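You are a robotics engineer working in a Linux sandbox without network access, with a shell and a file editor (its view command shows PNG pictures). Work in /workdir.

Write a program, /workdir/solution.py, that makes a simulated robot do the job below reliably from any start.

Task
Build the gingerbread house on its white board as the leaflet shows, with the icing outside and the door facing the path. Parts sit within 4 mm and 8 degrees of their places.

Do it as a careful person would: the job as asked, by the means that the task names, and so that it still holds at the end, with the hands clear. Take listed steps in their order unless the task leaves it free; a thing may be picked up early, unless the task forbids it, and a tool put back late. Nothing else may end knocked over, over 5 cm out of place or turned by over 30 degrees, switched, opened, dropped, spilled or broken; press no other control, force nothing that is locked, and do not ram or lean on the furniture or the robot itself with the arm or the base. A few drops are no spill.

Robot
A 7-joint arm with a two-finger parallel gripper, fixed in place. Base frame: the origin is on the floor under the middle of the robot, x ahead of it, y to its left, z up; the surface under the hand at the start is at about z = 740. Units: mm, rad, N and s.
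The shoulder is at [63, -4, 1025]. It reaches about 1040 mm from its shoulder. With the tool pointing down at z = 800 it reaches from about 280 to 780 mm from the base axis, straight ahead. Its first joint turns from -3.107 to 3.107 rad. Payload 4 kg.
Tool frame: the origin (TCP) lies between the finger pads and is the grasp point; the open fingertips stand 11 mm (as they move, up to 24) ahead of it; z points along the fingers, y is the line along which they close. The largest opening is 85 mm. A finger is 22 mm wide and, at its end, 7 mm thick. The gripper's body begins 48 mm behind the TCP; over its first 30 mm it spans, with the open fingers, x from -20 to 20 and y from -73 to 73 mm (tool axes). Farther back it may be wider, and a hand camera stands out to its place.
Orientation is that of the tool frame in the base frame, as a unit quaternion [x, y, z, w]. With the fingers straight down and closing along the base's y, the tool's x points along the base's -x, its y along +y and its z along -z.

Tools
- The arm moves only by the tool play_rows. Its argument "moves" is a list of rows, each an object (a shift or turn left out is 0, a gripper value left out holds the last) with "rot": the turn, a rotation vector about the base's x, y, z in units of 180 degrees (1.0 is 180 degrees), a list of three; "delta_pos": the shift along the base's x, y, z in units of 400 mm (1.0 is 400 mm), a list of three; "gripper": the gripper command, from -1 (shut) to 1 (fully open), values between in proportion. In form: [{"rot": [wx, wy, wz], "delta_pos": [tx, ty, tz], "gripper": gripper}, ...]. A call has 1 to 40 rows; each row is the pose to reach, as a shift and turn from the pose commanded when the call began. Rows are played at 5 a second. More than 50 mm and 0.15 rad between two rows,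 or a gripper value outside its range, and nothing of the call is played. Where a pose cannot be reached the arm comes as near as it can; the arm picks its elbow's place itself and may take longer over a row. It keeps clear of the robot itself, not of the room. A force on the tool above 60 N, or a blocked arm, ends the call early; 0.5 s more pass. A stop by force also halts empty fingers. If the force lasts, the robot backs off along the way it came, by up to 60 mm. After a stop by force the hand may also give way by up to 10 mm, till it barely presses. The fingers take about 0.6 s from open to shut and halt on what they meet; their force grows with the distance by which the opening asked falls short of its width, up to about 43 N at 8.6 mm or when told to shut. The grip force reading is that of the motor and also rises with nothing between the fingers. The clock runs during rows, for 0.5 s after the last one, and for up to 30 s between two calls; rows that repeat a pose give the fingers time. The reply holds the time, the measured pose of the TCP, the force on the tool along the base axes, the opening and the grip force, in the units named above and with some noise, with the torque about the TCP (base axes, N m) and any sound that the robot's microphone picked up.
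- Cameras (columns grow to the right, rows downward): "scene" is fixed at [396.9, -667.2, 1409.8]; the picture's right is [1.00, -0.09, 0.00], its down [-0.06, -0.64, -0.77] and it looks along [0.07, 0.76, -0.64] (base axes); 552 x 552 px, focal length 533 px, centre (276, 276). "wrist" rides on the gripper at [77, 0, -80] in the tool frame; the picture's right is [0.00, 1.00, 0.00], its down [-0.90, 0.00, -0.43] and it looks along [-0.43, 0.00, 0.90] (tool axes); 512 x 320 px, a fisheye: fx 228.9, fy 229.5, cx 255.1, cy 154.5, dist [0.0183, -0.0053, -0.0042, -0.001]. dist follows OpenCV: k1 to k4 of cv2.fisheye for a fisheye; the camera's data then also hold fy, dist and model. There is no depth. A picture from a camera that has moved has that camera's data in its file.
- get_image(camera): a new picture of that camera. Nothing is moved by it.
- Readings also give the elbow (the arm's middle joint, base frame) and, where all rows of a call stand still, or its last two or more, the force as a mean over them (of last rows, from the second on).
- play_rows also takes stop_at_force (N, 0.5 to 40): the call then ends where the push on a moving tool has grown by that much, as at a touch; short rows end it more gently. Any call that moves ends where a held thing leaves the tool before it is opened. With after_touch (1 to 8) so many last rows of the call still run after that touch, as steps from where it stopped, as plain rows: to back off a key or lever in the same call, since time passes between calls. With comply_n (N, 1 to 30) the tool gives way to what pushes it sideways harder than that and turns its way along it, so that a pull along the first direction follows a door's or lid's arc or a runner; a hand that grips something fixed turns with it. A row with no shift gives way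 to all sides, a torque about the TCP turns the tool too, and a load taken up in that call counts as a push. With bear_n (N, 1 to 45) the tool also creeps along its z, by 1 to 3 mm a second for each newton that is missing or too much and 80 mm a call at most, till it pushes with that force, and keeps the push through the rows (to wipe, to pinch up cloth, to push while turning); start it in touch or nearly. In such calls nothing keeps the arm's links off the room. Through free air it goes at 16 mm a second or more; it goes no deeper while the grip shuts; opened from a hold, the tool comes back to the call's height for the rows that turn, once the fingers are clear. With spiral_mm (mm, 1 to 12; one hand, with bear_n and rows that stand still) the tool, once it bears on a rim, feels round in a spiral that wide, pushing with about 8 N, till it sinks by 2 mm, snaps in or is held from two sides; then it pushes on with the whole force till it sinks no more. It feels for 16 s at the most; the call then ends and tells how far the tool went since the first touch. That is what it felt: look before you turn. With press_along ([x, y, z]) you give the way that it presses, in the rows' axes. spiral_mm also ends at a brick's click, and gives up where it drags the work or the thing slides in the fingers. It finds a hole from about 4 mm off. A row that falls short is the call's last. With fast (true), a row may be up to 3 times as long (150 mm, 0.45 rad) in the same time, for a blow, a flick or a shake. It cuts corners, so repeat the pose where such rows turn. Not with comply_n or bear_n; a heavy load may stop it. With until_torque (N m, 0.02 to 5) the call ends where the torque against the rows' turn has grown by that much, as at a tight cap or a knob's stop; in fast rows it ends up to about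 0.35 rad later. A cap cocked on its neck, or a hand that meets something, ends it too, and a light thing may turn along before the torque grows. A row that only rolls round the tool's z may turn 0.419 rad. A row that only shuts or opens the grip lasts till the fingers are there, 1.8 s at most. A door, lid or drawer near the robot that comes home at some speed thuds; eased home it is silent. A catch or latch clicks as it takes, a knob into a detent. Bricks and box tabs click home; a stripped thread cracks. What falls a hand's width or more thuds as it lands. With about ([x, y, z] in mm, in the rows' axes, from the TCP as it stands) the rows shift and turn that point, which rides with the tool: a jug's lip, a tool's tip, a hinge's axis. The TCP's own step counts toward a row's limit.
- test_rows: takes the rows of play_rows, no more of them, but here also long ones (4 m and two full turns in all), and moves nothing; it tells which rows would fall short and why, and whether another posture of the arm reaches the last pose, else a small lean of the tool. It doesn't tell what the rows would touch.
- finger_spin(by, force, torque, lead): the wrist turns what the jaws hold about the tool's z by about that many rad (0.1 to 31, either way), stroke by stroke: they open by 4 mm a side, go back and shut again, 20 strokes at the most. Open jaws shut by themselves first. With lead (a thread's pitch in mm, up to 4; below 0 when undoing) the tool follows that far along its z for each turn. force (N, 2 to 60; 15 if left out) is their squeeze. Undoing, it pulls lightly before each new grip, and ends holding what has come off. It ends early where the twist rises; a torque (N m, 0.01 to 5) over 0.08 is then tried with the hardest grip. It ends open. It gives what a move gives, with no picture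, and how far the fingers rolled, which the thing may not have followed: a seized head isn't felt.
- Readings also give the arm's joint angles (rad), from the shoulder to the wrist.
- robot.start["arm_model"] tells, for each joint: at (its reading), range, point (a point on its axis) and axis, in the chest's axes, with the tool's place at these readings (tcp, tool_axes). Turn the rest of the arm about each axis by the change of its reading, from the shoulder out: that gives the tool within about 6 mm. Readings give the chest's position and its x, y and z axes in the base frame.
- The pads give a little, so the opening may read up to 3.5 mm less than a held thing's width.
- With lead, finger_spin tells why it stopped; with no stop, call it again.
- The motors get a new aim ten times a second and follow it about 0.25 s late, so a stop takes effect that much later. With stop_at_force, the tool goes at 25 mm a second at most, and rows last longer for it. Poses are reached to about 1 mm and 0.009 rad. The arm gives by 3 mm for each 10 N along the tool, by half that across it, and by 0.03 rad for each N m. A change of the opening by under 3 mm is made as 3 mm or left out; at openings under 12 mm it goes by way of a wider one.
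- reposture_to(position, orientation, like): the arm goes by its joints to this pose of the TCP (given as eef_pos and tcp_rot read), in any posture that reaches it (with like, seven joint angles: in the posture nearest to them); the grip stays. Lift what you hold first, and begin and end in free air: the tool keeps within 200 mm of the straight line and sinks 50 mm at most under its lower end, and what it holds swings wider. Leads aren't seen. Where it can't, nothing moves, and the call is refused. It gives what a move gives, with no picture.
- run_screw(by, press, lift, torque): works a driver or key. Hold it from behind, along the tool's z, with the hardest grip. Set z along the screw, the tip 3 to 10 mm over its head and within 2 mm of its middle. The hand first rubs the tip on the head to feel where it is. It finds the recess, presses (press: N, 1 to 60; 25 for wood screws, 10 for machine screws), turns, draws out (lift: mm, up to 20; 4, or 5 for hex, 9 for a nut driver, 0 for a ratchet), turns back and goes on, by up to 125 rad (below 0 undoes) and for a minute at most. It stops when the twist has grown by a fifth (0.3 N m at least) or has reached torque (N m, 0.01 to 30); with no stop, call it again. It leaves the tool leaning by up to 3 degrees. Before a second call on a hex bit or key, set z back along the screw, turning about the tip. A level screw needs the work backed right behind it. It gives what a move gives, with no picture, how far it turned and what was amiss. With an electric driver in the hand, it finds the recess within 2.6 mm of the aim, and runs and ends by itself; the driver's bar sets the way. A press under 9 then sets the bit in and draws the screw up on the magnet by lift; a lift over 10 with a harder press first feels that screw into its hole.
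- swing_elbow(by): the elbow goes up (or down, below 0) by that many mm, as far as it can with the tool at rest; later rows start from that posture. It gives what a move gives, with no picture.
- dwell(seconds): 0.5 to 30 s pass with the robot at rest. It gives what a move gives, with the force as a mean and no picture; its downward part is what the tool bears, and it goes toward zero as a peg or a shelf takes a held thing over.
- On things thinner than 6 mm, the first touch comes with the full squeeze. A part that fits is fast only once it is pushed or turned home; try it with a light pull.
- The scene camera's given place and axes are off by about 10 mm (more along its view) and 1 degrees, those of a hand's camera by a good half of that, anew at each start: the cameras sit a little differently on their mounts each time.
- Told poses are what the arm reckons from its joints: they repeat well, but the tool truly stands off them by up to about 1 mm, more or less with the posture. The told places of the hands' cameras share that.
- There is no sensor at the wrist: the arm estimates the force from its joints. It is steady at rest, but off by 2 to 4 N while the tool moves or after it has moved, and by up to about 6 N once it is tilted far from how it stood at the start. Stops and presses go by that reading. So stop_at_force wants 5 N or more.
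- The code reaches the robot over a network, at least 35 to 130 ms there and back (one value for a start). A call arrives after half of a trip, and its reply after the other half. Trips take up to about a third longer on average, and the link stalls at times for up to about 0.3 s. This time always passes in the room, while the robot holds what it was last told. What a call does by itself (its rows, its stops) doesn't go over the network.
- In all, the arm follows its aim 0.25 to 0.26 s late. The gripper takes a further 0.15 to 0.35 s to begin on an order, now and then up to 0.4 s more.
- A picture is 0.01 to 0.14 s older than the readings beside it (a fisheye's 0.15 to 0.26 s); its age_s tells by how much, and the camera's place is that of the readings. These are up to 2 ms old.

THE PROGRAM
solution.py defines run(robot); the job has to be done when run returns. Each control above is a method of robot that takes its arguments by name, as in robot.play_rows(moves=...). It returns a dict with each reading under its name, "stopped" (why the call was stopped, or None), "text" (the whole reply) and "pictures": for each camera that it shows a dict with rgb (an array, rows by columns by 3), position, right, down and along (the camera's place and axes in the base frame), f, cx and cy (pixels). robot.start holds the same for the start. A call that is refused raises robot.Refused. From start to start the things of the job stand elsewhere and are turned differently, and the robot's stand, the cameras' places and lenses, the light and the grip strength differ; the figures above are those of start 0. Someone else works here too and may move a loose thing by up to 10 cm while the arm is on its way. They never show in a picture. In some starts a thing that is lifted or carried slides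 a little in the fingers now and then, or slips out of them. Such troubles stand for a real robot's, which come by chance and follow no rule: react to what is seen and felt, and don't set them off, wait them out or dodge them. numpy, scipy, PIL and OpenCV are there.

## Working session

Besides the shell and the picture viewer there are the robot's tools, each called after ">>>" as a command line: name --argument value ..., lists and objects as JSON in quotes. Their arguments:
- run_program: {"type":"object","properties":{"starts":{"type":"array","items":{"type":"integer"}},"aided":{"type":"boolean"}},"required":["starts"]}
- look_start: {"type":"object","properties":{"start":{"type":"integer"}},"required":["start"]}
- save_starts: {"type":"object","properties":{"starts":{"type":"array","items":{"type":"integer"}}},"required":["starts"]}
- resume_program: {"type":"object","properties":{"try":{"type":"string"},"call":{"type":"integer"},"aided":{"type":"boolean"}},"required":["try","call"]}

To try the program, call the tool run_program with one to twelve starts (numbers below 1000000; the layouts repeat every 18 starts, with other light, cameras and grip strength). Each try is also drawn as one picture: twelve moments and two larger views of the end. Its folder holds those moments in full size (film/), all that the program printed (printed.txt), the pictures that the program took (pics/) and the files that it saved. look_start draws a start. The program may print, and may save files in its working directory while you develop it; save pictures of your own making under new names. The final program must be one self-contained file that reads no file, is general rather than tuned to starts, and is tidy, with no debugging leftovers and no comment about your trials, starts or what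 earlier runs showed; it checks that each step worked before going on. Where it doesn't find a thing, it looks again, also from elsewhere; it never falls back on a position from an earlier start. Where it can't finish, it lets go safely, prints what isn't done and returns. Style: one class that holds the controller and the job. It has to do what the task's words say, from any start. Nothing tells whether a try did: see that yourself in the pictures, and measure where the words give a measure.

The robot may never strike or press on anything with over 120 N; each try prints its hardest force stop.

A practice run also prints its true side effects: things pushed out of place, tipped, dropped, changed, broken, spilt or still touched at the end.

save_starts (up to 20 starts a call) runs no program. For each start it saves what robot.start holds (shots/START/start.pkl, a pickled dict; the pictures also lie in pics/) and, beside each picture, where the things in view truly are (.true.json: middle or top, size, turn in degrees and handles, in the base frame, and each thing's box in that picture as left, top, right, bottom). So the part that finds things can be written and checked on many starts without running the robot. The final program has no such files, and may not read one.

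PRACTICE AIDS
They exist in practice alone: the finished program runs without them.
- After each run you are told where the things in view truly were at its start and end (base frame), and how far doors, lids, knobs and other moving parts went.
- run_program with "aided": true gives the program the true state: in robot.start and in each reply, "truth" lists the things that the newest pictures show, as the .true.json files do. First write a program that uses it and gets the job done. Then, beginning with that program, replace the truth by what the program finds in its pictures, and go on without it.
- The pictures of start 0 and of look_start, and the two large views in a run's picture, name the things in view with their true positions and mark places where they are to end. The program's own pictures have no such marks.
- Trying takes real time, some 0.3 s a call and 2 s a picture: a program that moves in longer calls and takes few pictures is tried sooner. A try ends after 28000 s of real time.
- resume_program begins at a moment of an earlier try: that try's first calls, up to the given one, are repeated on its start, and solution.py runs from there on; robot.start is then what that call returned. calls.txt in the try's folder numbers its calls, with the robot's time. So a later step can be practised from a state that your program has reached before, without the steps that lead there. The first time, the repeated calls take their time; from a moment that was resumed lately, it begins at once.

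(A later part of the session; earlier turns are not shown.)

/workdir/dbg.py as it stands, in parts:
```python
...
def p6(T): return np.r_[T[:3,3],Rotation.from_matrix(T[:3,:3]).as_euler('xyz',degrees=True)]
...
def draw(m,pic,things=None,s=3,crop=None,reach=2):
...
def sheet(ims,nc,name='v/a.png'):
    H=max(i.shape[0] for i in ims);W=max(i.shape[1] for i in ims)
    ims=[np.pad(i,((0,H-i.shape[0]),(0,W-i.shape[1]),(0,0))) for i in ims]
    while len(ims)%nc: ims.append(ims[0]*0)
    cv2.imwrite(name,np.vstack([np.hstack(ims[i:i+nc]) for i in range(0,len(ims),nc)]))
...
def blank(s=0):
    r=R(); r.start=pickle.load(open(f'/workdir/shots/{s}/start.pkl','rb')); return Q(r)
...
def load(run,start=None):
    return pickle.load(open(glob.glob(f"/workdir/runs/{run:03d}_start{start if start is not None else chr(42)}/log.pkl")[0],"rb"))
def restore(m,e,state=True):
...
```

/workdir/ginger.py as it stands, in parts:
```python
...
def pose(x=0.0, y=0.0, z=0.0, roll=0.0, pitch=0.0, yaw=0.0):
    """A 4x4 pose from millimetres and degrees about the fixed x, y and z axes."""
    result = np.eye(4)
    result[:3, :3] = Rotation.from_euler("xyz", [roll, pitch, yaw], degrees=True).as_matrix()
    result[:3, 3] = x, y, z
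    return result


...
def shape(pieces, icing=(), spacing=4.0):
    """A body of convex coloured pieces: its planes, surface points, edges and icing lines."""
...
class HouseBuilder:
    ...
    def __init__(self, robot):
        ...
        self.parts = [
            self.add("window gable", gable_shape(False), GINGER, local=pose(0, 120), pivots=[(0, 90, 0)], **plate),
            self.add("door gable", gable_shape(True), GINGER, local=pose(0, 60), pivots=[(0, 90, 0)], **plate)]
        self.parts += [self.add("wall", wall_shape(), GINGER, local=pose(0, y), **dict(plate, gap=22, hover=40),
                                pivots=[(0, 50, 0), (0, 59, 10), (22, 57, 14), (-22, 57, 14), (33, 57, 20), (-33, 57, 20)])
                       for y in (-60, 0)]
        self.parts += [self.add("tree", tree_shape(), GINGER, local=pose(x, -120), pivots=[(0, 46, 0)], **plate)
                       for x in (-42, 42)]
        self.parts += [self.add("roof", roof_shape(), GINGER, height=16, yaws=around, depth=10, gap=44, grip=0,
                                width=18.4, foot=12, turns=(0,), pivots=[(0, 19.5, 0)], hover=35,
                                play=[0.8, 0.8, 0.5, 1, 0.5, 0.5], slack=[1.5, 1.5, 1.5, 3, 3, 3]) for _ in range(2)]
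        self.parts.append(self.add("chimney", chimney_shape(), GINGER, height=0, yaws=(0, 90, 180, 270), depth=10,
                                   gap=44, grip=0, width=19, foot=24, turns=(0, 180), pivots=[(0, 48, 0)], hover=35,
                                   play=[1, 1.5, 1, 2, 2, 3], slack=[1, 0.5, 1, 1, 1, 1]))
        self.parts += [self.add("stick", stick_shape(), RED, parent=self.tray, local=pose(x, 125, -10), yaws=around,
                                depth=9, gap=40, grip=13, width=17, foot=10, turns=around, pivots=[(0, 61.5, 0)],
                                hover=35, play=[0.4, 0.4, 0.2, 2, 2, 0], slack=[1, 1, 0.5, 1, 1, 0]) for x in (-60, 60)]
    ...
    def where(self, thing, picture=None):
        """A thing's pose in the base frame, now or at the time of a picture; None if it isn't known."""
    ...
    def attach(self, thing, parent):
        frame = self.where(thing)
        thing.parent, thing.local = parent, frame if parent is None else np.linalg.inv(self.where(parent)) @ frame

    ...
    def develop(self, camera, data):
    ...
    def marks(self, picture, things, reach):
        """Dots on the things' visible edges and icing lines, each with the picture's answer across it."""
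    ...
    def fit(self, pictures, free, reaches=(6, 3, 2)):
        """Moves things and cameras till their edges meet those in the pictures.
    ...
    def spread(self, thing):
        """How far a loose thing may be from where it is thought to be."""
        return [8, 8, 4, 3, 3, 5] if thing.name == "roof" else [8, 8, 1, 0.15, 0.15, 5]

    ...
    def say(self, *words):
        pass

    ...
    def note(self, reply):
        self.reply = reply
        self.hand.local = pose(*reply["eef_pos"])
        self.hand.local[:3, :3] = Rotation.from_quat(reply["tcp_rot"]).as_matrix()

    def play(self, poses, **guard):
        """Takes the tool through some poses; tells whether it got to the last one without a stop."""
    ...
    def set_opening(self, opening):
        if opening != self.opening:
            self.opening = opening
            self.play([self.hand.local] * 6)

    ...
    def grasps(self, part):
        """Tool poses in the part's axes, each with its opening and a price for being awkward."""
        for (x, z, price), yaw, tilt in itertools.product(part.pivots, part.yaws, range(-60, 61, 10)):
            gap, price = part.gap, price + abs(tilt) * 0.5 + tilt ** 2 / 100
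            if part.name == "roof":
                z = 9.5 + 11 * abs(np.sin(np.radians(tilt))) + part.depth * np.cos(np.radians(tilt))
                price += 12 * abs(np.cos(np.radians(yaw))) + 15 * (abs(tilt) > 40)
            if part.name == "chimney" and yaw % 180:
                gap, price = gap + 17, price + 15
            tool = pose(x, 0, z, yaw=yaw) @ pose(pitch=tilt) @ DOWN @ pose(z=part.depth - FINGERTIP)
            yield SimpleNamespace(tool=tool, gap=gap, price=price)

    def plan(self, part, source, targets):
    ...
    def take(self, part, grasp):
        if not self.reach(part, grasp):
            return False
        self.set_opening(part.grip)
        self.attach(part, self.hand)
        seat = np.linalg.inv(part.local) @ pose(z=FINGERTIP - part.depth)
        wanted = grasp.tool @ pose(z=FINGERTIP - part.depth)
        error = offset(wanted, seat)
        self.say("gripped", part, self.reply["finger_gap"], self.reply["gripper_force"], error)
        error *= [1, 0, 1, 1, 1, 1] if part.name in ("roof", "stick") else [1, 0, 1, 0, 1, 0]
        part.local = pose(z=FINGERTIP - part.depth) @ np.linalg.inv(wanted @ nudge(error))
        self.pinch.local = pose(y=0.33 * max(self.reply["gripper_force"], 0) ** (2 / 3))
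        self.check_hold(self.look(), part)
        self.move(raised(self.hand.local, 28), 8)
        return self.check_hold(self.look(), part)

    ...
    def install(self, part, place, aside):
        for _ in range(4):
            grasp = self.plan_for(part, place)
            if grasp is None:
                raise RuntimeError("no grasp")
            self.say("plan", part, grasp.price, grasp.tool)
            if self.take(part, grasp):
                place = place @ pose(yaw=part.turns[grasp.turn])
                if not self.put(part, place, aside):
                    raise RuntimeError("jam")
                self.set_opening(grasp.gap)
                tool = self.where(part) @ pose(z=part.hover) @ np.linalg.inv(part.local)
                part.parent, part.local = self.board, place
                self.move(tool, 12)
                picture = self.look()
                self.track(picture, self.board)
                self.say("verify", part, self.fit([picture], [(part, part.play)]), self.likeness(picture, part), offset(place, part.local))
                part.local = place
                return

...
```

```bash
cd /workdir && cat > solution.py <<'EOF'
import pickle,json,numpy as np
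def run(robot):
    steps=json.load(open('/workdir/exp.json')); log=[]; last=[None]
    def show(o):
        now=[(t['name'][-5:],t['centre'],t['yaw'],t['tilt']) for t in o['truth'] if 'roof' in t['name'] or 'stick' in t['name']]
        print('  ',[n for n in now if n not in (last[0] or [])]); last[0]=now
    for w,dz,yaw,look in steps:
        n=max(3,int(abs(yaw)/7)+2)
        r=robot.play_rows(moves=[{"gripper":2*w/85-1,"delta_pos":[0,0,dz/400*min(1,(k+1)/(n-1))],"rot":[0,0,yaw/180*min(1,(k+1)/(n-1))]} for k in range(n)])
        print(w,dz,yaw,r['finger_gap'],r['gripper_force'],end='')
        if look: show(robot.get_image(camera='scene'))
        if look>1: log.append(({k:v for k,v in r.items() if k not in('pictures','truth')},robot.get_image(camera='wrist')['pictures']['wrist']))
        if not look: print()
    pickle.dump(log,open('log.pkl','wb'))
EOF
python - <<'EOF'
import json
s=[[30,0,11.25,1],[0,0,0,2]]
for d in (22.5,11.25,-22.5,-16.5,84): s+=[[30,0,0,0],[30,0,d,0],[0,0,0,2]]
s+=[[30,0,0,1]]
json.dump(s,open('/workdir/exp.json','w'))
EOF
```

```text
(no output)
```

>>> resume_program --try "011_start1" --call 94 --aided true

```text
start 1: the program ran to its end; ended at 221 s after 32 calls; force stops 0; side effects: none; picture: runs/014_start1/film.png
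truly, at the start (base frame, mm): slotted house board middle [508.0, 170.0, 750.0], turned 103.0 degrees; gingerbread window gable middle [663.0, 454.0, 807.0], turned -84.0 degrees; gingerbread door gable middle [603.0, 448.0, 807.0], turned -84.0 degrees; gingerbread wall middle [544.0, 441.0, 783.0], turned -84.0 degrees; gingerbread roof middle [584.0, -200.0, 768.0], turned 86.0 degrees; gingerbread fir tree middle [420.0, 471.0, 784.0], turned -84.0 degrees; peppermint stick middle [669.0, -60.0, 781.0], turned -87.0 degrees; gingerbread wall middle [484.0, 435.0, 783.0], turned -84.0 degrees; gingerbread roof middle [439.0, -169.0, 768.0], turned -165.0 degrees; gingerbread fir tree middle [429.0, 387.0, 784.0], turned -84.0 degrees; peppermint stick middle [675.0, -180.0, 781.0], turned -87.0 degrees; gingerbread chimney middle [815.0, -86.0, 767.0], turned -42.0 degrees; roof rack middle [547.0, -127.0, 748.0], turned -87.0 degrees
truly, at the end (base frame, mm): slotted house board middle [508.0, 170.0, 750.0], turned 103.0 degrees; gingerbread window gable middle [439.0, 154.0, 811.0], turned -77.0 degrees; gingerbread door gable middle [542.0, 178.0, 811.0], turned 103.0 degrees; gingerbread wall middle [502.0, 115.0, 787.0], turned 13.0 degrees; gingerbread roof middle [584.0, -200.0, 768.0], turned 86.0 degrees; gingerbread fir tree middle [420.0, 471.0, 784.0], turned -84.0 degrees; peppermint stick middle [669.0, -60.0, 781.0], turned -87.0 degrees; gingerbread wall middle [479.0, 216.0, 787.0], turned -167.0 degrees; gingerbread roof middle [439.0, -169.0, 768.0], turned -165.0 degrees; gingerbread fir tree middle [429.0, 387.0, 784.0], turned -84.0 degrees; peppermint stick middle [675.0, -180.0, 781.0], turned -87.0 degrees; gingerbread chimney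 middle [815.0, -86.0, 767.0], turned -42.0 degrees; roof rack middle [547.0, -127.0, 748.0], turned -87.0 degrees
30 0 11.25 30.0 0.0   [(' roof', [584.0, -200.0, 768.0], 86.0, 0), ('stick', [669.0, -60.0, 781.0], -87.0, 0), (' roof', [439.0, -169.0, 768.0], -165.0, 0), ('stick', [675.0, -180.0, 781.0], -87.0, 0), (' rack', [547.0, -127.0, 748.0], -87.0, 0)]
0 0 0 17.8 34.5   []
30 0 0 30.3 0.1
30 0 22.5 30.3 0.0
0 0 0 18.1 35.2   []
30 0 0 29.6 0.0
30 0 11.25 29.6 0.0
0 0 0 17.0 34.6   [(' roof', [584.0, -201.0, 768.0], 86.0, 0)]
30 0 0 30.3 0.0
30 0 -22.5 30.3 0.0
0 0 0 18.1 34.8   [(' roof', [584.0, -200.0, 768.0], 86.0, 0)]
30 0 0 30.3 0.1
30 0 -16.5 30.3 0.1
0 0 0 18.1 34.5   []
30 0 0 29.6 0.1
30 0 84 29.6 0.1
0 0 0 18.1 34.3   []
30 0 0 29.6 0.0   []
```

```bash
cd /workdir && cat > t16.py <<'EOF'
from dbg import *
import copy
L9=load(11,1); m=blank(0); restore(m,L9[35])
L=pickle.load(open('runs/014_start1/log.pkl','rb'))
roof=min(m.parts[6:8],key=lambda r:np.linalg.norm(r.local[:2,3]-[584,-200])); base=roof.shape
def scaled(S):
    b=copy.deepcopy(base); S=np.array(S)
    b.corners=b.corners*S; b.edges[:,:3]*=S; b.icing[:,:3]*=S; b.planes[:,:3]/=S
    return b
ims=[]; l0=roof.local
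for r,p in L:
    m.note(r); pic=m.develop('wrist',p); res=[]
    for S in ((1,1,1),(.98,1,1),(.965,1,1),(.95,1,1),(1,.98,1),(1,.965,1),(1,.95,1)):
        roof.shape=scaled(S); roof.local=l0
        m.fit([pic],[(roof,[2,2,1,1,1,3])],(6,3,2))
        k=m.marks(pic,[roof],2); res.append(((k.merit*np.exp(-.5*(k.spot/.5)**2)).max(1)@k.trust/k.trust.sum(),S,roof.local))
    sc,S,roof.local=max(res,key=lambda r:r[0]); roof.shape=scaled(S); ims.append(draw(m,pic,[roof],s=1.25))
    a=p6(roof.local); roof.shape=base; roof.local=l0; m.attach(roof,m.hand); m.pinch.local=pose(y=2)
    m.fit([pic],[(roof,[2,2,1,1,1,3]),(m.pinch,[0,3,0,0,0,0])],(6,3,2))
    k=m.marks(pic,[roof],2); s2=(k.merit*np.exp(-.5*(k.spot/.5)**2)).max(1)@k.trust/k.trust.sum()
    print(np.array([r[0] for r in res]),S,a,'pinch',round(s2,2),round(m.pinch.local[1,3],2),p6(m.where(roof)))
    roof.parent=None; roof.local=l0
sheet(ims,3)
EOF
python t16.py
```

```text
[0.52 0.59 0.66 0.6  0.45 0.37 0.37] (0.965, 1, 1) [ 582.64 -201.08  755.16   -0.48   -0.11   85.43] pinch 0.72 3.42 [ 582.61 -201.4   755.11   -0.33   -0.46   85.66]
[0.52 0.54 0.54 0.52 0.47 0.38 0.31] (0.965, 1, 1) [ 583.13 -201.66  754.61   -0.69    0.15   84.95] pinch 0.69 3.39 [ 583.56 -202.23  755.08   -0.37   -0.33   85.71]
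[0.55 0.54 0.53 0.48 0.51 0.44 0.41] (1, 1, 1) [ 582.31 -203.08  752.62    0.28    0.19   85.19] pinch 0.69 3.76 [ 583.93 -202.26  755.47   -0.61   -0.29   85.86]
[0.5  0.56 0.58 0.53 0.43 0.37 0.3 ] (0.965, 1, 1) [ 583.29 -201.45  755.1    -0.56   -0.07   85.13] pinch 0.69 3.25 [ 583.33 -202.03  755.03   -0.28   -0.47   85.65]
[0.47 0.64 0.72 0.64 0.37 0.3  0.31] (0.965, 1, 1) [ 583.05 -201.61  755.23   -0.13   -0.41   85.51] pinch 0.73 3.34 [ 582.98 -201.77  755.1    -0.03   -0.6    85.62]
[0.51 0.42 0.39 0.35 0.62 0.6  0.64] (1, 0.95, 1) [ 584.25 -200.75  756.15    0.13   -0.92   85.74] pinch 0.63 4.63 [ 584.27 -200.83  755.94    0.15   -0.79   85.73]
```

View /workdir/v/a.png

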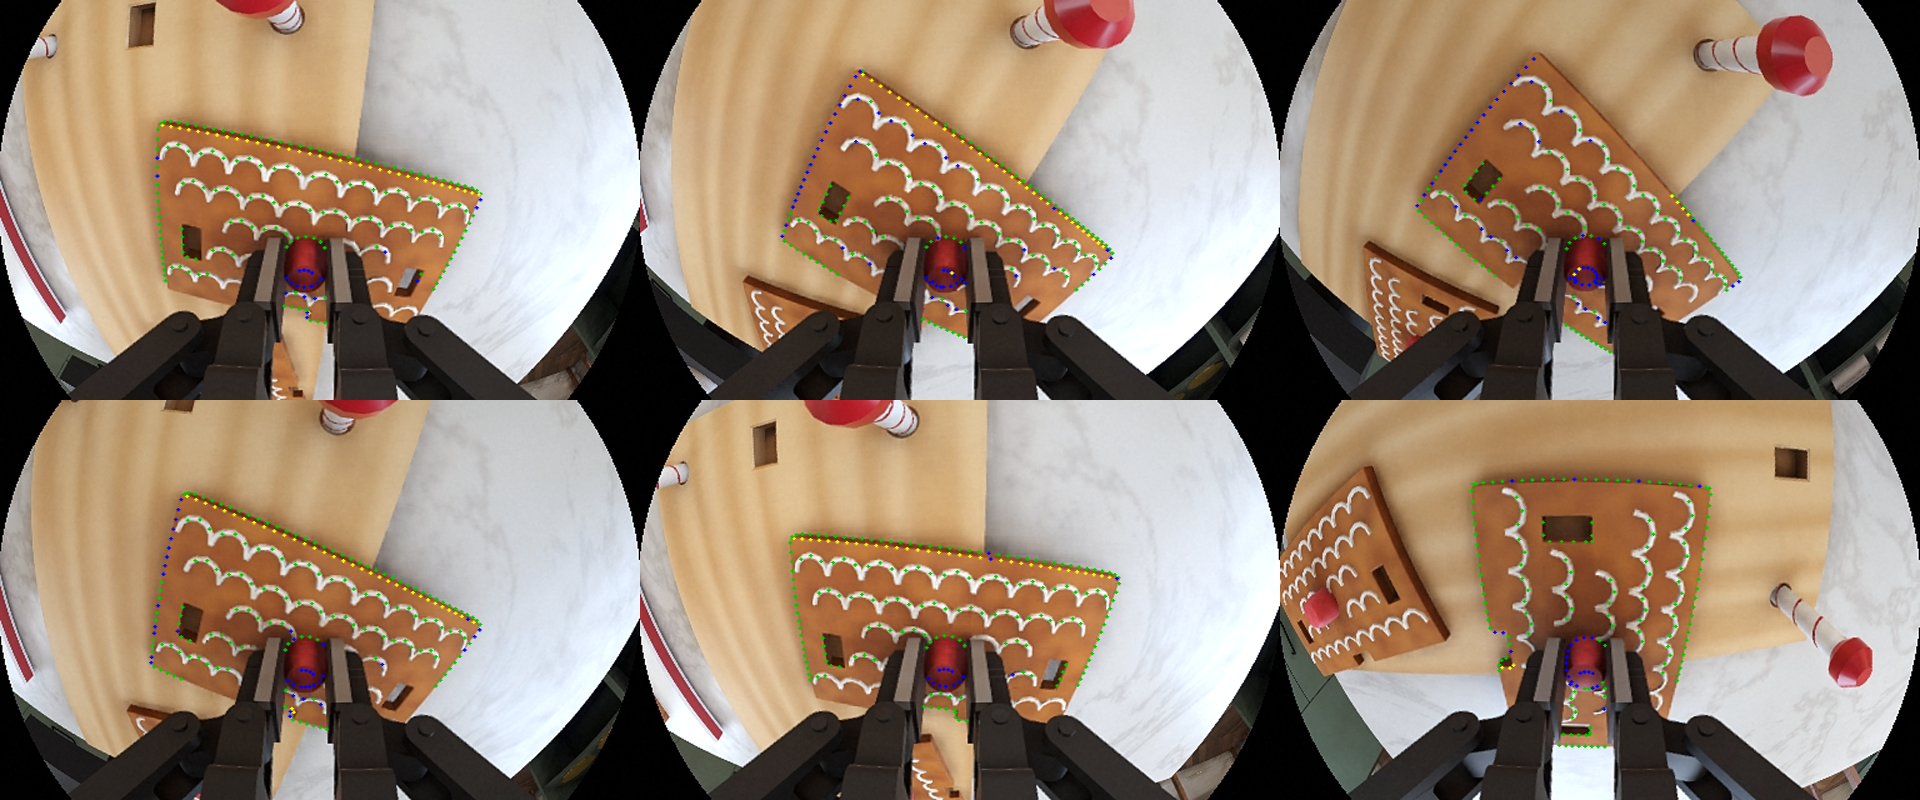

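```bash
cd /workdir && cat > solution.py <<'EOF'
import pickle,json,numpy as np
from scipy.spatial.transform import Rotation as R
def run(robot):
    trials=json.load(open('/workdir/exp.json')); r=robot.start
    def state(p):
        T=robot.get_image(camera='wrist')['truth']
        roof=min([t for t in T if t['name']=='gingerbread roof'],key=lambda t:np.linalg.norm(np.array(t['centre'])-p))
        tray=[t for t in T if t['name']=='roof rack'][0]
        return roof,tray
    def go(w,dz=0,yaw=0):
        n=max(4,int(abs(yaw)/7)+2)
        return robot.play_rows(moves=[{"gripper":2*w/85-1,"delta_pos":[0,0,dz/400*min(1,(k+1)/(n-1))],"rot":[0,0,yaw/180*min(1,(k+1)/(n-1))]} for k in range(n)])
    p=np.array(r['eef_pos']); roof,tray=state(p); h0=0; a0=0; y0=roof['yaw']
    for a,h,w in trials:
        a1=a+roof['yaw']-y0
        go(30,h-h0,a1-a0); a0,h0=a1,h
        r=go(w); g=r['finger_gap']; go(30)
        r2,t2=state(p)
        print(a,h,w,g,'roof turn',r2['yaw']-roof['yaw'],'tray',np.array(t2['centre'])-tray['centre'],t2['yaw']-tray['yaw'])
        roof,tray=r2,t2
EOF
python - <<'EOF'
import json
s=[[a,h,w] for a,h,w in [(2,0,14),(-2,0,14),(1,0,14),(0,3,14),(0,1.5,14),(0,0,14),(0,0,14),(0,0,15.5),(3,0,15.5),(6,0,15.5),(11,0,15.5),(11,0,17),(20,0,15.5),(-11,0,14),(-22,0,14),(-30,0,14),(-45,0,15.5),(0,0,17),(0,0,14)]]
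json.dump(s,open('/workdir/exp.json','w'))
EOF
```

```text
(no output)
```

>>> resume_program --try "011_start1" --call 94 --aided true

```text
start 1: the program ran to its end; ended at 287 s after 77 calls; force stops 1, the hardest at 60 N; side effects: none; picture: runs/015_start1/film.png
truly, at the start (base frame, mm): slotted house board middle [508.0, 170.0, 750.0], turned 103.0 degrees; gingerbread window gable middle [663.0, 454.0, 807.0], turned -84.0 degrees; gingerbread door gable middle [603.0, 448.0, 807.0], turned -84.0 degrees; gingerbread wall middle [544.0, 441.0, 783.0], turned -84.0 degrees; gingerbread roof middle [584.0, -200.0, 768.0], turned 86.0 degrees; gingerbread fir tree middle [420.0, 471.0, 784.0], turned -84.0 degrees; peppermint stick middle [669.0, -60.0, 781.0], turned -87.0 degrees; gingerbread wall middle [484.0, 435.0, 783.0], turned -84.0 degrees; gingerbread roof middle [439.0, -169.0, 768.0], turned -165.0 degrees; gingerbread fir tree middle [429.0, 387.0, 784.0], turned -84.0 degrees; peppermint stick middle [675.0, -180.0, 781.0], turned -87.0 degrees; gingerbread chimney middle [815.0, -86.0, 767.0], turned -42.0 degrees; roof rack middle [547.0, -127.0, 748.0], turned -87.0 degrees
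truly, at the end (base frame, mm): slotted house board middle [508.0, 170.0, 750.0], turned 103.0 degrees; gingerbread window gable middle [439.0, 154.0, 811.0], turned -77.0 degrees; gingerbread door gable middle [542.0, 178.0, 811.0], turned 103.0 degrees; gingerbread wall middle [502.0, 115.0, 787.0], turned 13.0 degrees; gingerbread roof middle [583.0, -195.0, 768.0], turned 64.0 degrees; gingerbread fir tree middle [420.0, 471.0, 784.0], turned -84.0 degrees; peppermint stick middle [675.0, -73.0, 781.0], turned -80.0 degrees; gingerbread wall middle [479.0, 216.0, 787.0], turned -167.0 degrees; gingerbread roof middle [441.0, -177.0, 768.0], turned -168.0 degrees; gingerbread fir tree middle [429.0, 387.0, 784.0], turned -84.0 degrees; peppermint stick middle [681.0, -190.0, 781.0], turned -89.0 degrees; gingerbread chimney middle [815.0, -86.0, 767.0], turned -42.0 degrees; roof rack middle [552.0, -137.0, 748.0], turned -88.0 degrees
2 0 14 18.5 roof turn 0.0 tray [0. 0. 0.] 0.0
-2 0 14 18.5 roof turn 0.0 tray [0. 0. 0.] 0.0
1 0 14 18.1 roof turn 9.0 tray [  5. -13.   0.] -2.0
0 3 14 18.1 roof turn -1.0 tray [0. 0. 0.] 0.0
0 1.5 14 18.1 roof turn 0.0 tray [0. 0. 0.] 0.0
0 0 14 18.1 roof turn 0.0 tray [0. 0. 0.] 0.0
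0 0 14 18.1 roof turn 0.0 tray [0. 0. 0.] 0.0
0 0 15.5 18.5 roof turn 0.0 tray [0. 0. 0.] 0.0
3 0 15.5 18.5 roof turn 0.0 tray [0. 0. 0.] 0.0
6 0 15.5 18.5 roof turn 0.0 tray [0. 0. 0.] 0.0
11 0 15.5 18.1 roof turn -29.0 tray [0. 3. 0.] 1.0
11 0 17 18.1 roof turn -1.0 tray [0. 0. 0.] 0.0
20 0 15.5 18.1 roof turn 0.0 tray [0. 0. 0.] 0.0
-11 0 14 18.1 roof turn 0.0 tray [0. 0. 0.] 0.0
-22 0 14 18.1 roof turn 0.0 tray [0. 0. 0.] 0.0
-30 0 14 18.1 roof turn 0.0 tray [0. 0. 0.] 0.0
-45 0 15.5 17.8 roof turn 0.0 tray [0. 0. 0.] 0.0
0 0 17 18.5 roof turn 0.0 tray [0. 0. 0.] 0.0
0 0 14 18.1 roof turn 0.0 tray [0. 0. 0.] 0.0
```

```bash
cd /workdir && python - <<'EOF'
from dbg import *
for run in (9,11):
  L=load(run,0); last={}
  for i,e in enumerate(L):
    for t in e['truth'] or []:
        if 'gable' in t['name']:
            k=(t['centre'],t['yaw'],t['tilt'])
            if last.get(t['name'])!=k and t['centre'][2]<813: print(run,i,e['tag'],t['name'][12:],k)
            last[t['name']]=k
EOF
python dbg.py 11 0 39,40,42,43
```

```text
9 0 survey window gable ([602.0, 445.0, 807.0], -86.0, 0)
9 0 survey door gable ([542.0, 442.0, 807.0], -86.0, 0)
9 14 take window gable ([602.0, 446.0, 807.0], -86.0, 0)
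9 18 install window gable ([473.0, 195.0, 811.0], -124.0, 0)
9 25 install window gable ([473.0, 195.0, 811.0], -125.0, 0)
9 32 install window gable ([473.0, 195.0, 811.0], -124.0, 0)
9 39 install door gable ([561.0, 135.0, 811.0], 56.0, 0)
9 46 put window gable ([474.0, 195.0, 811.0], -125.0, 2)
9 46 put door gable ([561.0, 135.0, 811.0], 55.0, 0)
9 47 put window gable ([473.0, 195.0, 811.0], -125.0, 0)
9 47 put door gable ([562.0, 135.0, 811.0], 55.0, 0)
9 49 put window gable ([474.0, 194.0, 811.0], -125.0, 1)
9 49 put door gable ([561.0, 135.0, 811.0], 55.0, 1)
9 50 put window gable ([473.0, 195.0, 811.0], -125.0, 0)
9 50 put door gable ([562.0, 135.0, 811.0], 55.0, 0)
9 52 put window gable ([474.0, 194.0, 811.0], -125.0, 1)
9 52 put door gable ([562.0, 135.0, 811.0], 55.0, 1)
9 53 put window gable ([473.0, 195.0, 811.0], -125.0, 0)
9 53 put door gable ([562.0, 135.0, 811.0], 55.0, 0)
9 55 put window gable ([474.0, 194.0, 811.0], -125.0, 1)
9 56 run window gable ([473.0, 195.0, 811.0], -125.0, 0)
11 0 find window gable ([602.0, 445.0, 807.0], -86.0, 0)
11 0 find door gable ([542.0, 442.0, 807.0], -86.0, 0)
11 8 take window gable ([603.0, 446.0, 807.0], -86.0, 0)
11 12 install window gable ([473.0, 196.0, 811.0], -125.0, 0)
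11 16 take door gable ([543.0, 442.0, 807.0], -86.0, 0)
11 19 install window gable ([470.0, 199.0, 811.0], -125.0, 5)
11 29 take door gable ([542.0, 442.0, 807.0], -86.0, 1)
11 33 install window gable ([469.0, 199.0, 811.0], -125.0, 5)
11 33 install door gable ([561.0, 135.0, 811.0], 55.0, 0)
11 40 put window gable ([469.0, 199.0, 811.0], -125.0, 6)
11 40 put door gable ([560.0, 135.0, 811.0], 55.0, 2)
11 41 put door gable ([561.0, 134.0, 811.0], 55.0, 0)
11 43 put window gable ([468.0, 200.0, 811.0], -125.0, 7)
11 43 put door gable ([560.0, 135.0, 811.0], 55.0, 1)
11 44 put door gable ([561.0, 134.0, 811.0], 55.0, 0)
11 46 put door gable ([560.0, 134.0, 811.0], 55.0, 1)
11 47 put door gable ([561.0, 134.0, 811.0], 55.0, 0)
11 49 put door gable ([562.0, 135.0, 811.0], 55.0, 0)
```

View /workdir/v/a.png

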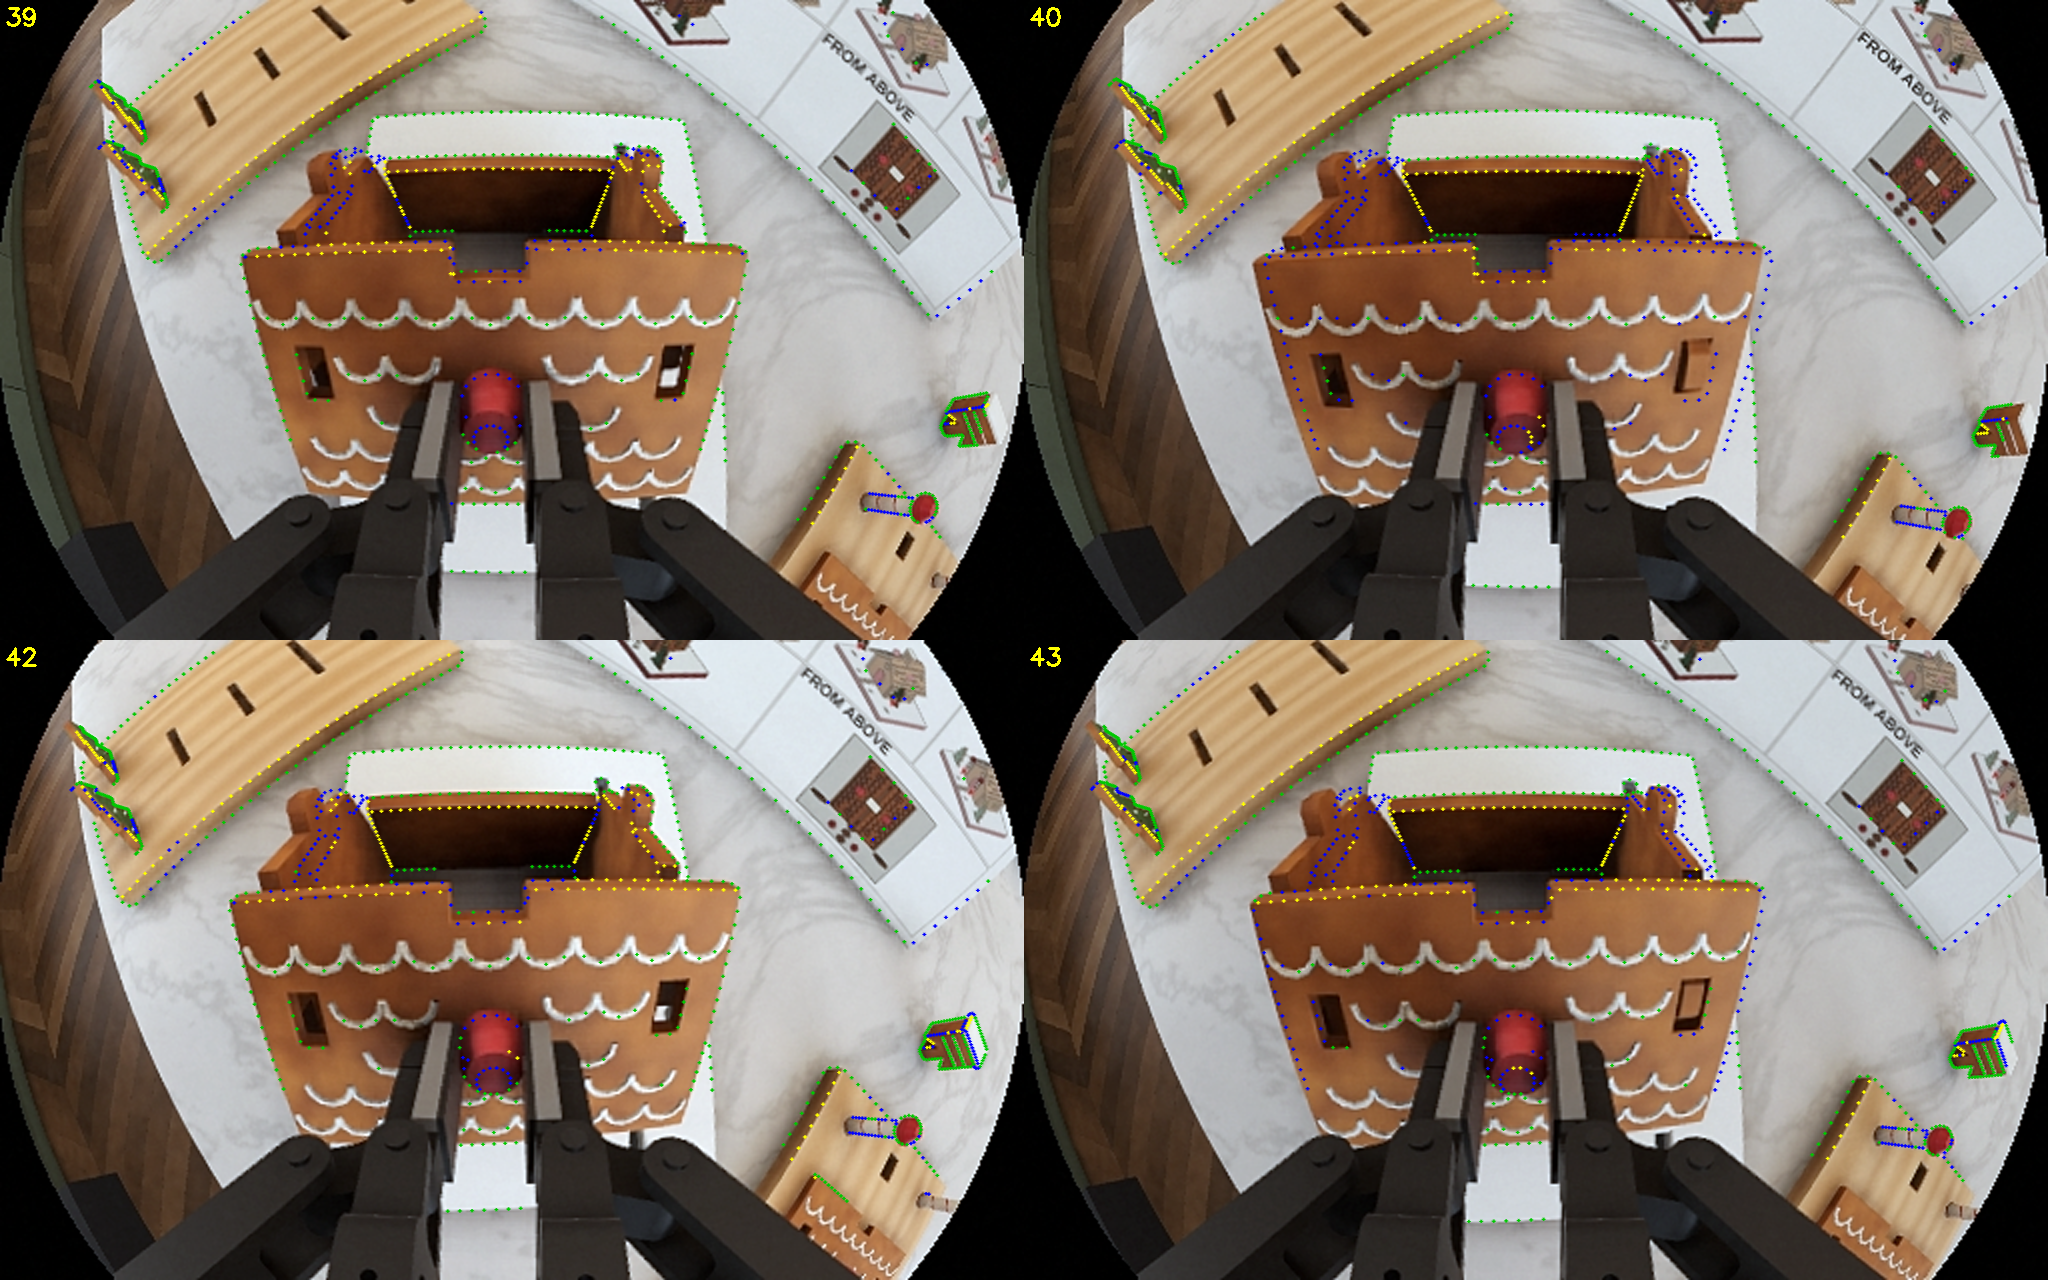

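```bash
cd /workdir && awk '/^#12 /{f=1} /^#21 /{f=0} f' runs/011_start0/dev.txt | cut -c1-140; cat > solution.py <<'EOF'
import pickle,json,numpy as np
from scipy.spatial.transform import Rotation as R
def run(robot):
    trials=json.load(open('/workdir/exp.json')); r=robot.start
    def state(p):
        T=robot.get_image(camera='wrist')['truth']
        roof=min([t for t in T if t['name']=='gingerbread roof'],key=lambda t:np.linalg.norm(np.array(t['centre'])-p))
        tray=[t for t in T if t['name']=='roof rack'][0]
        return roof,tray
    def go(w,dz=0,yaw=0):
        n=max(4,int(abs(yaw)/7)+2)
        return robot.play_rows(moves=[{"gripper":2*w/85-1,"delta_pos":[0,0,dz/400*min(1,(k+1)/(n-1))],"rot":[0,0,yaw/180*min(1,(k+1)/(n-1))]} for k in range(n)])
    p=np.array(r['eef_pos']); roof,tray=state(p); a0=0; y0=roof['yaw']
    for a,v,w in trials:
        a1=a+roof['yaw']-y0
        go(23,0,a1-a0); a0=a1
        r=robot.play_rows(moves=[{"gripper":2*(23 if k<1 else w)/85-1,"delta_pos":[0,0,v*(k+1)/400]} for k in range(6)]); g=r['finger_gap'],r['gripper_force']
        up=state(p)[0]['centre'][2]-roof['centre'][2]
        go(w,-up+.5); go(30); go(30,up-.5-6*v)
        r2,t2=state(p)
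        print(a,v,w,g,'up',up,'roof turn',r2['yaw']-roof['yaw'],'tray',np.array(t2['centre'])-tray['centre'],t2['yaw']-tray['yaw'])
        roof,tray=r2,t2
EOF
python - <<'EOF'
import json
s=[[a,1.2,13.5] for a in (0,1,.5,0,-.5,1,0,1.5,-1,0,1,.5,0,0)]
json.dump(s,open('/workdir/exp.json','w'))
EOF
```

```text
#12 c33 t=82 install wrist real=72 q=[ 0.7  0.4  0.5  1.9 -0.4  0.8  0.9]
   track board 1.00 0.81 [-0.13  0.33 -0.2   0.02  0.01  0.01]
   verify window gable [0.98] 0.94 [-0.05 -0.32 -0.04 -0.19  0.06 -0.14]
   plan wall 2.24 [ -0.   0.  62. 180.   0. 180.]
#13 c36 t=88 reach wrist real=76 q=[ 1.1  0.8  0.3  1.3 -0.3  1.1  0.9]
   track rack 0.76 0.70 [ 0.06 -0.49 -0.67 -0.4  -0.    0.15]
   part wall [0.74] [ -0.16 -59.53   0.01   0.44  -0.01  -0.17]
#14 c38 t=91 reach wrist real=79 q=[ 1.   0.8  0.3  1.4 -0.3  1.   1. ]
   track rack 0.72 0.68 [-0.37 -0.33  0.35 -0.04 -0.07  0.01]
   gripped wall 6.60 42.40 [-1.11  0.61  0.3   0.24  0.22  0.07]
#15 c40 t=93 take wrist real=82 q=[ 1.   0.8  0.3  1.4 -0.3  1.   1. ]
     TRUTH wall [423.0, 434.0, 783.0] -86.0 0 mine-true [-0.7  0.6 -0.3]
   hold wall 6.60 0.59 0.70 [ 0.68  0.62 -0.37 -0.39 -0.13 -0.03] 4.17
#16 c42 t=95 take wrist real=85 q=[ 1.1  0.8  0.3  1.4 -0.3  1.   1. ]
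     TRUTH wall [425.0, 434.0, 811.0] -86.0 0 mine-true [-0.9  0.1 -0.9]
   hold wall 6.60 0.87 0.81 [-0.2   0.04 -0.21  0.05  0.23 -0.02] 4.19
#17 c44 t=101 put wrist real=92 q=[ 0.4  0.5  0.2  1.8 -0.1  0.8  2.4]
     TRUTH wall [491.0, 120.0, 823.0] -35.0 0 mine-true [ 0.5  0.2 -0.7]
   hold wall 6.60 0.79 0.78 [ 0.4   0.15  0.09  0.05 -0.09  0.13] 4.24
   track board 0.95 0.73 [ 0.67  0.    0.57  0.13 -0.08 -0.06]
#18 c47 t=104 put wrist real=96 q=[ 0.4  0.6  0.2  1.8 -0.1  0.8  2.4]
     TRUTH wall [487.0, 123.0, 802.0] -35.0 0 mine-true [ 0.6  0.2 -0.4]
   hold wall 6.60 0.84 0.76 [ 0.04  0.02 -0.02  0.03 -0.1   0.07] 4.28
   track board 0.96 0.73 [-0.14  0.09  0.05  0.03 -0.02 -0.04]
   entry wall [ 0.51 -0.45 14.02 -0.21  0.07  0.17]
   seated wall [ 1.39 -0.58  0.51 -0.03 -0.44  0.04] [ 1.6 -2.2 -0.6]
#19 c52 t=112 install wrist real=104 q=[ 0.4  0.5  0.2  1.8 -0.1  0.8  2.4]
   track board 0.71 0.63 [-0.44  1.61 -0.25 -0.34 -0.17  0.09]
   verify wall [0.91] 0.89 [0.   0.03 0.   0.06 0.   0.07]
   plan wall 28.72 [-35.08   0.    68.82 180.    10.   180.  ]
#20 c54 t=117 reach wrist real=108 q=[ 1.   1.1  0.4  0.7 -0.2  1.5  0.9]
   track rack 0.79 0.68 [ 0.33  0.42  0.17  0.15  0.15 -0.32]
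   part wall [0.77] [0.25 0.71 0.09 0.27 0.03 0.39]
```

>>> resume_program --try "011_start1" --call 94 --aided true

```text
start 1: the program ran to its end; ended at 301 s after 99 calls; force stops 0; side effects: none; picture: runs/016_start1/film.png
truly, at the start (base frame, mm): slotted house board middle [508.0, 170.0, 750.0], turned 103.0 degrees; gingerbread window gable middle [663.0, 454.0, 807.0], turned -84.0 degrees; gingerbread door gable middle [603.0, 448.0, 807.0], turned -84.0 degrees; gingerbread wall middle [544.0, 441.0, 783.0], turned -84.0 degrees; gingerbread roof middle [584.0, -200.0, 768.0], turned 86.0 degrees; gingerbread fir tree middle [420.0, 471.0, 784.0], turned -84.0 degrees; peppermint stick middle [669.0, -60.0, 781.0], turned -87.0 degrees; gingerbread wall middle [484.0, 435.0, 783.0], turned -84.0 degrees; gingerbread roof middle [439.0, -169.0, 768.0], turned -165.0 degrees; gingerbread fir tree middle [429.0, 387.0, 784.0], turned -84.0 degrees; peppermint stick middle [675.0, -180.0, 781.0], turned -87.0 degrees; gingerbread chimney middle [815.0, -86.0, 767.0], turned -42.0 degrees; roof rack middle [547.0, -127.0, 748.0], turned -87.0 degrees
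truly, at the end (base frame, mm): slotted house board middle [508.0, 170.0, 750.0], turned 103.0 degrees; gingerbread window gable middle [439.0, 154.0, 811.0], turned -77.0 degrees; gingerbread door gable middle [542.0, 178.0, 811.0], turned 103.0 degrees; gingerbread wall middle [502.0, 115.0, 787.0], turned 13.0 degrees; gingerbread roof middle [585.0, -200.0, 768.0], turned 86.0 degrees; gingerbread fir tree middle [420.0, 471.0, 784.0], turned -84.0 degrees; peppermint stick middle [669.0, -60.0, 781.0], turned -87.0 degrees; gingerbread wall middle [479.0, 216.0, 787.0], turned -167.0 degrees; gingerbread roof middle [439.0, -169.0, 768.0], turned -165.0 degrees; gingerbread fir tree middle [429.0, 387.0, 784.0], turned -84.0 degrees; peppermint stick middle [675.0, -180.0, 781.0], turned -87.0 degrees; gingerbread chimney middle [815.0, -86.0, 767.0], turned -42.0 degrees; roof rack middle [547.0, -127.0, 748.0], turned -87.0 degrees
0 1.2 13.5 (18.1, 21.6) up 6.0 roof turn 0.0 tray [0. 0. 0.] 0.0
1 1.2 13.5 (18.1, 19.7) up 5.0 roof turn 0.0 tray [0. 0. 0.] 0.0
0.5 1.2 13.5 (18.1, 19.6) up 6.0 roof turn 0.0 tray [0. 0. 0.] 0.0
0 1.2 13.5 (18.1, 19.6) up 5.0 roof turn 0.0 tray [0. 0. 0.] 0.0
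-0.5 1.2 13.5 (18.1, 19.9) up 5.0 roof turn 0.0 tray [0. 0. 0.] 0.0
1 1.2 13.5 (18.1, 21.2) up 5.0 roof turn 0.0 tray [0. 0. 0.] 0.0
0 1.2 13.5 (18.1, 20.9) up 5.0 roof turn 0.0 tray [0. 0. 0.] 0.0
1.5 1.2 13.5 (18.1, 19.3) up 5.0 roof turn 0.0 tray [0. 0. 0.] 0.0
-1 1.2 13.5 (18.1, 19.1) up 6.0 roof turn 0.0 tray [0. 0. 0.] 0.0
0 1.2 13.5 (18.1, 19.7) up 5.0 roof turn 0.0 tray [0. 0. 0.] 0.0
1 1.2 13.5 (18.1, 19.5) up 5.0 roof turn 0.0 tray [0. 0. 0.] 0.0
0.5 1.2 13.5 (18.1, 19.7) up 5.0 roof turn 0.0 tray [0. 0. 0.] 0.0
0 1.2 13.5 (18.1, 21.4) up 5.0 roof turn 0.0 tray [0. 0. 0.] 0.0
0 1.2 13.5 (18.1, 20.7) up 4.0 roof turn 0.0 tray [0. 0. 0.] 0.0
```

```bash
cd /workdir && python - <<'EOF'
from dbg import *
L=load(11,1); m=blank(0); ims=[]
for i,c in ((73,(196,120,316,240)),(74,(196,130,316,250)),(78,(196,130,316,250)),(87,(130,100,330,240)),(34,(140,20,300,140)),(50,(196,100,316,220)),(52,(196,150,316,270)),(56,(196,130,316,250))):
    p=restore(m,L[i]); im=draw(m,p,[t for t in m.parts if t.name in('stick','chimney')],s=4,crop=c); ims.append(cv2.resize(im,(480,480*im.shape[0]//im.shape[1])))
sheet(ims,4)
EOF
```

```text
(no output)
```

View /workdir/v/a.png

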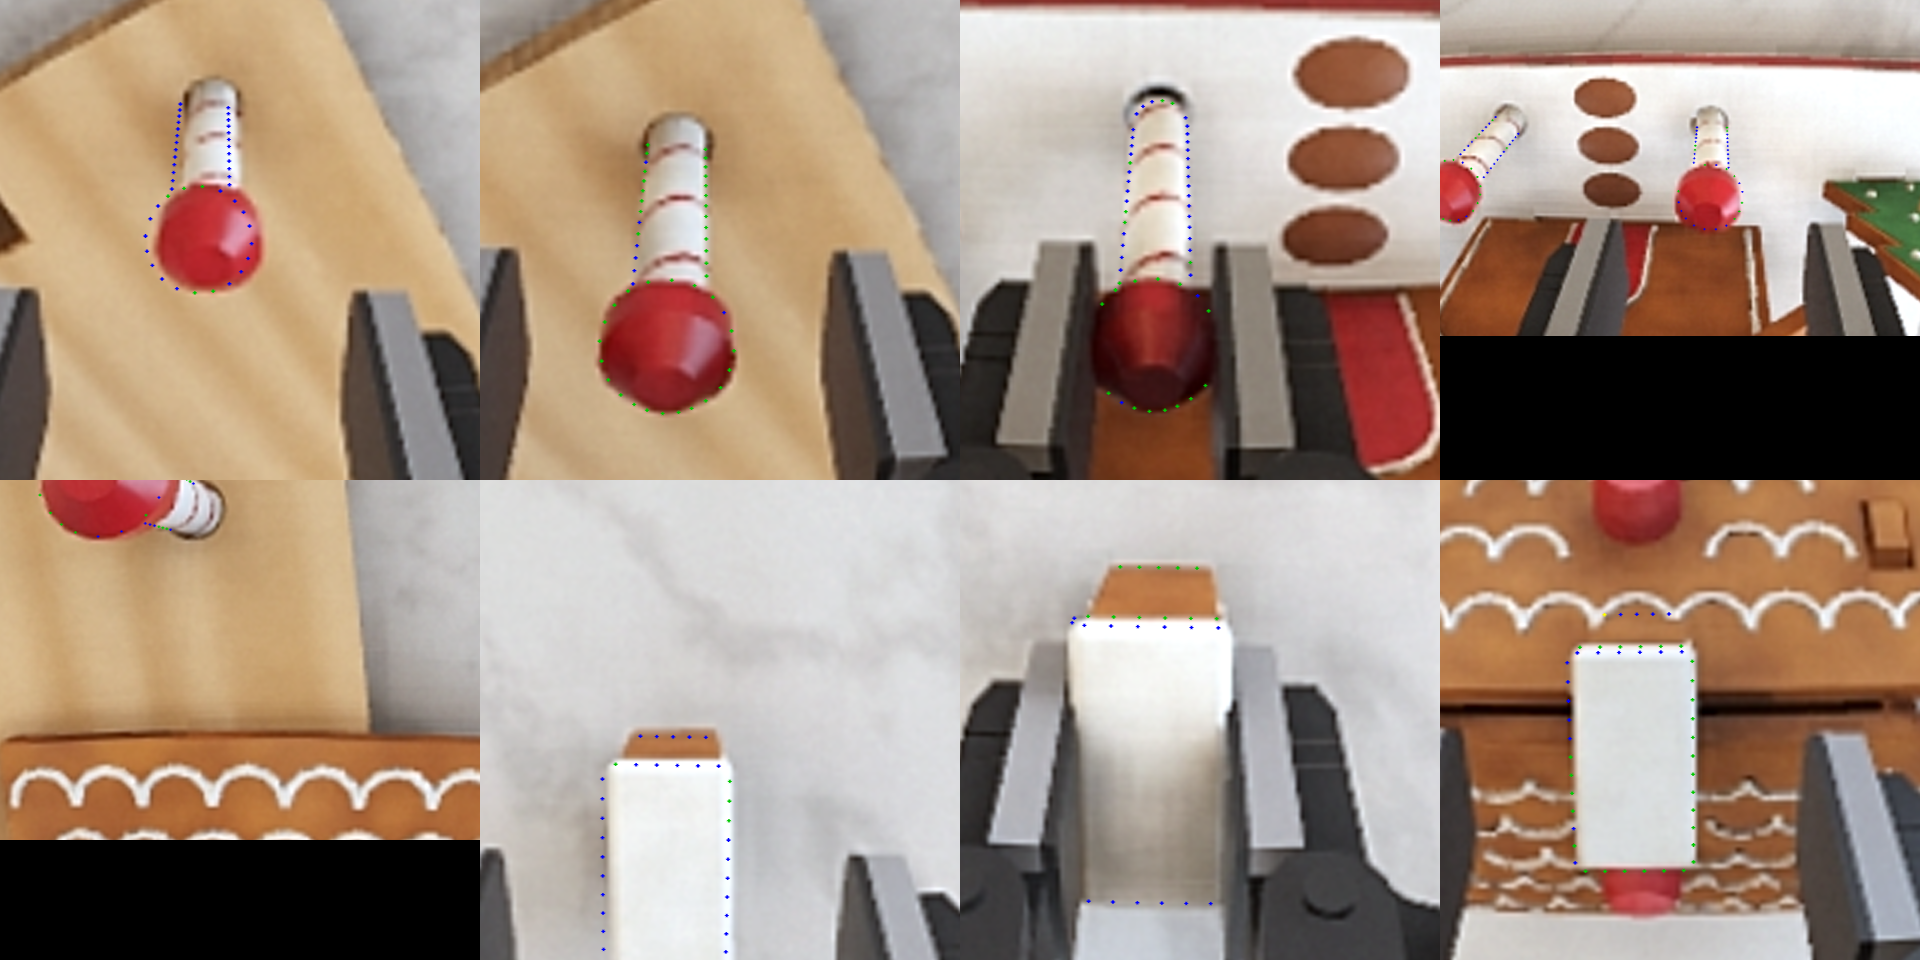

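```bash
cd /workdir && python - <<'EOF'
s=open('ginger.py').read()
def rep(a,b):
    global s
    assert s.count(a)==1,(s.count(a),a)
    s=s.replace(a,b)
rep("height=16, yaws=around, depth=10, gap=44, grip=0,","height=16, yaws=around, depth=10, gap=44, grip=13.5,")
rep('''        self.set_opening(part.grip)
''','''        if part.name == "roof":
            self.set_opening(23)
            here = self.hand.local
            self.opening = part.grip
            self.play([pose(z=1.2 * k) @ here for k in range(2, 8)])
            part.local = pose(z=self.hand.local[2, 3] - here[2, 3] - 2) @ part.local
        self.set_opening(part.grip)
''')
rep('''z = 9.5 + 11 * abs''','''z = 9 + 11 * abs''')
rep('''else [8, 8, 1, 0.15, 0.15, 5]''','''else [8, 8, 0.05 if thing.name == "chimney" else 1, 0.1, 0.1, 5]''')
rep('''self.say("verify", part, self.fit([picture], [(part, part.play)]), ''','''self.say("verify", part, self.fit([picture], [(part, part.play)], (8, 4, 2)), ''')
open('ginger.py','w').write(s)
EOF
cat > solution.py <<'EOF'
import sys
sys.path.insert(0,'/workdir')
from dev import run
EOF
```

```text
(no output)
```

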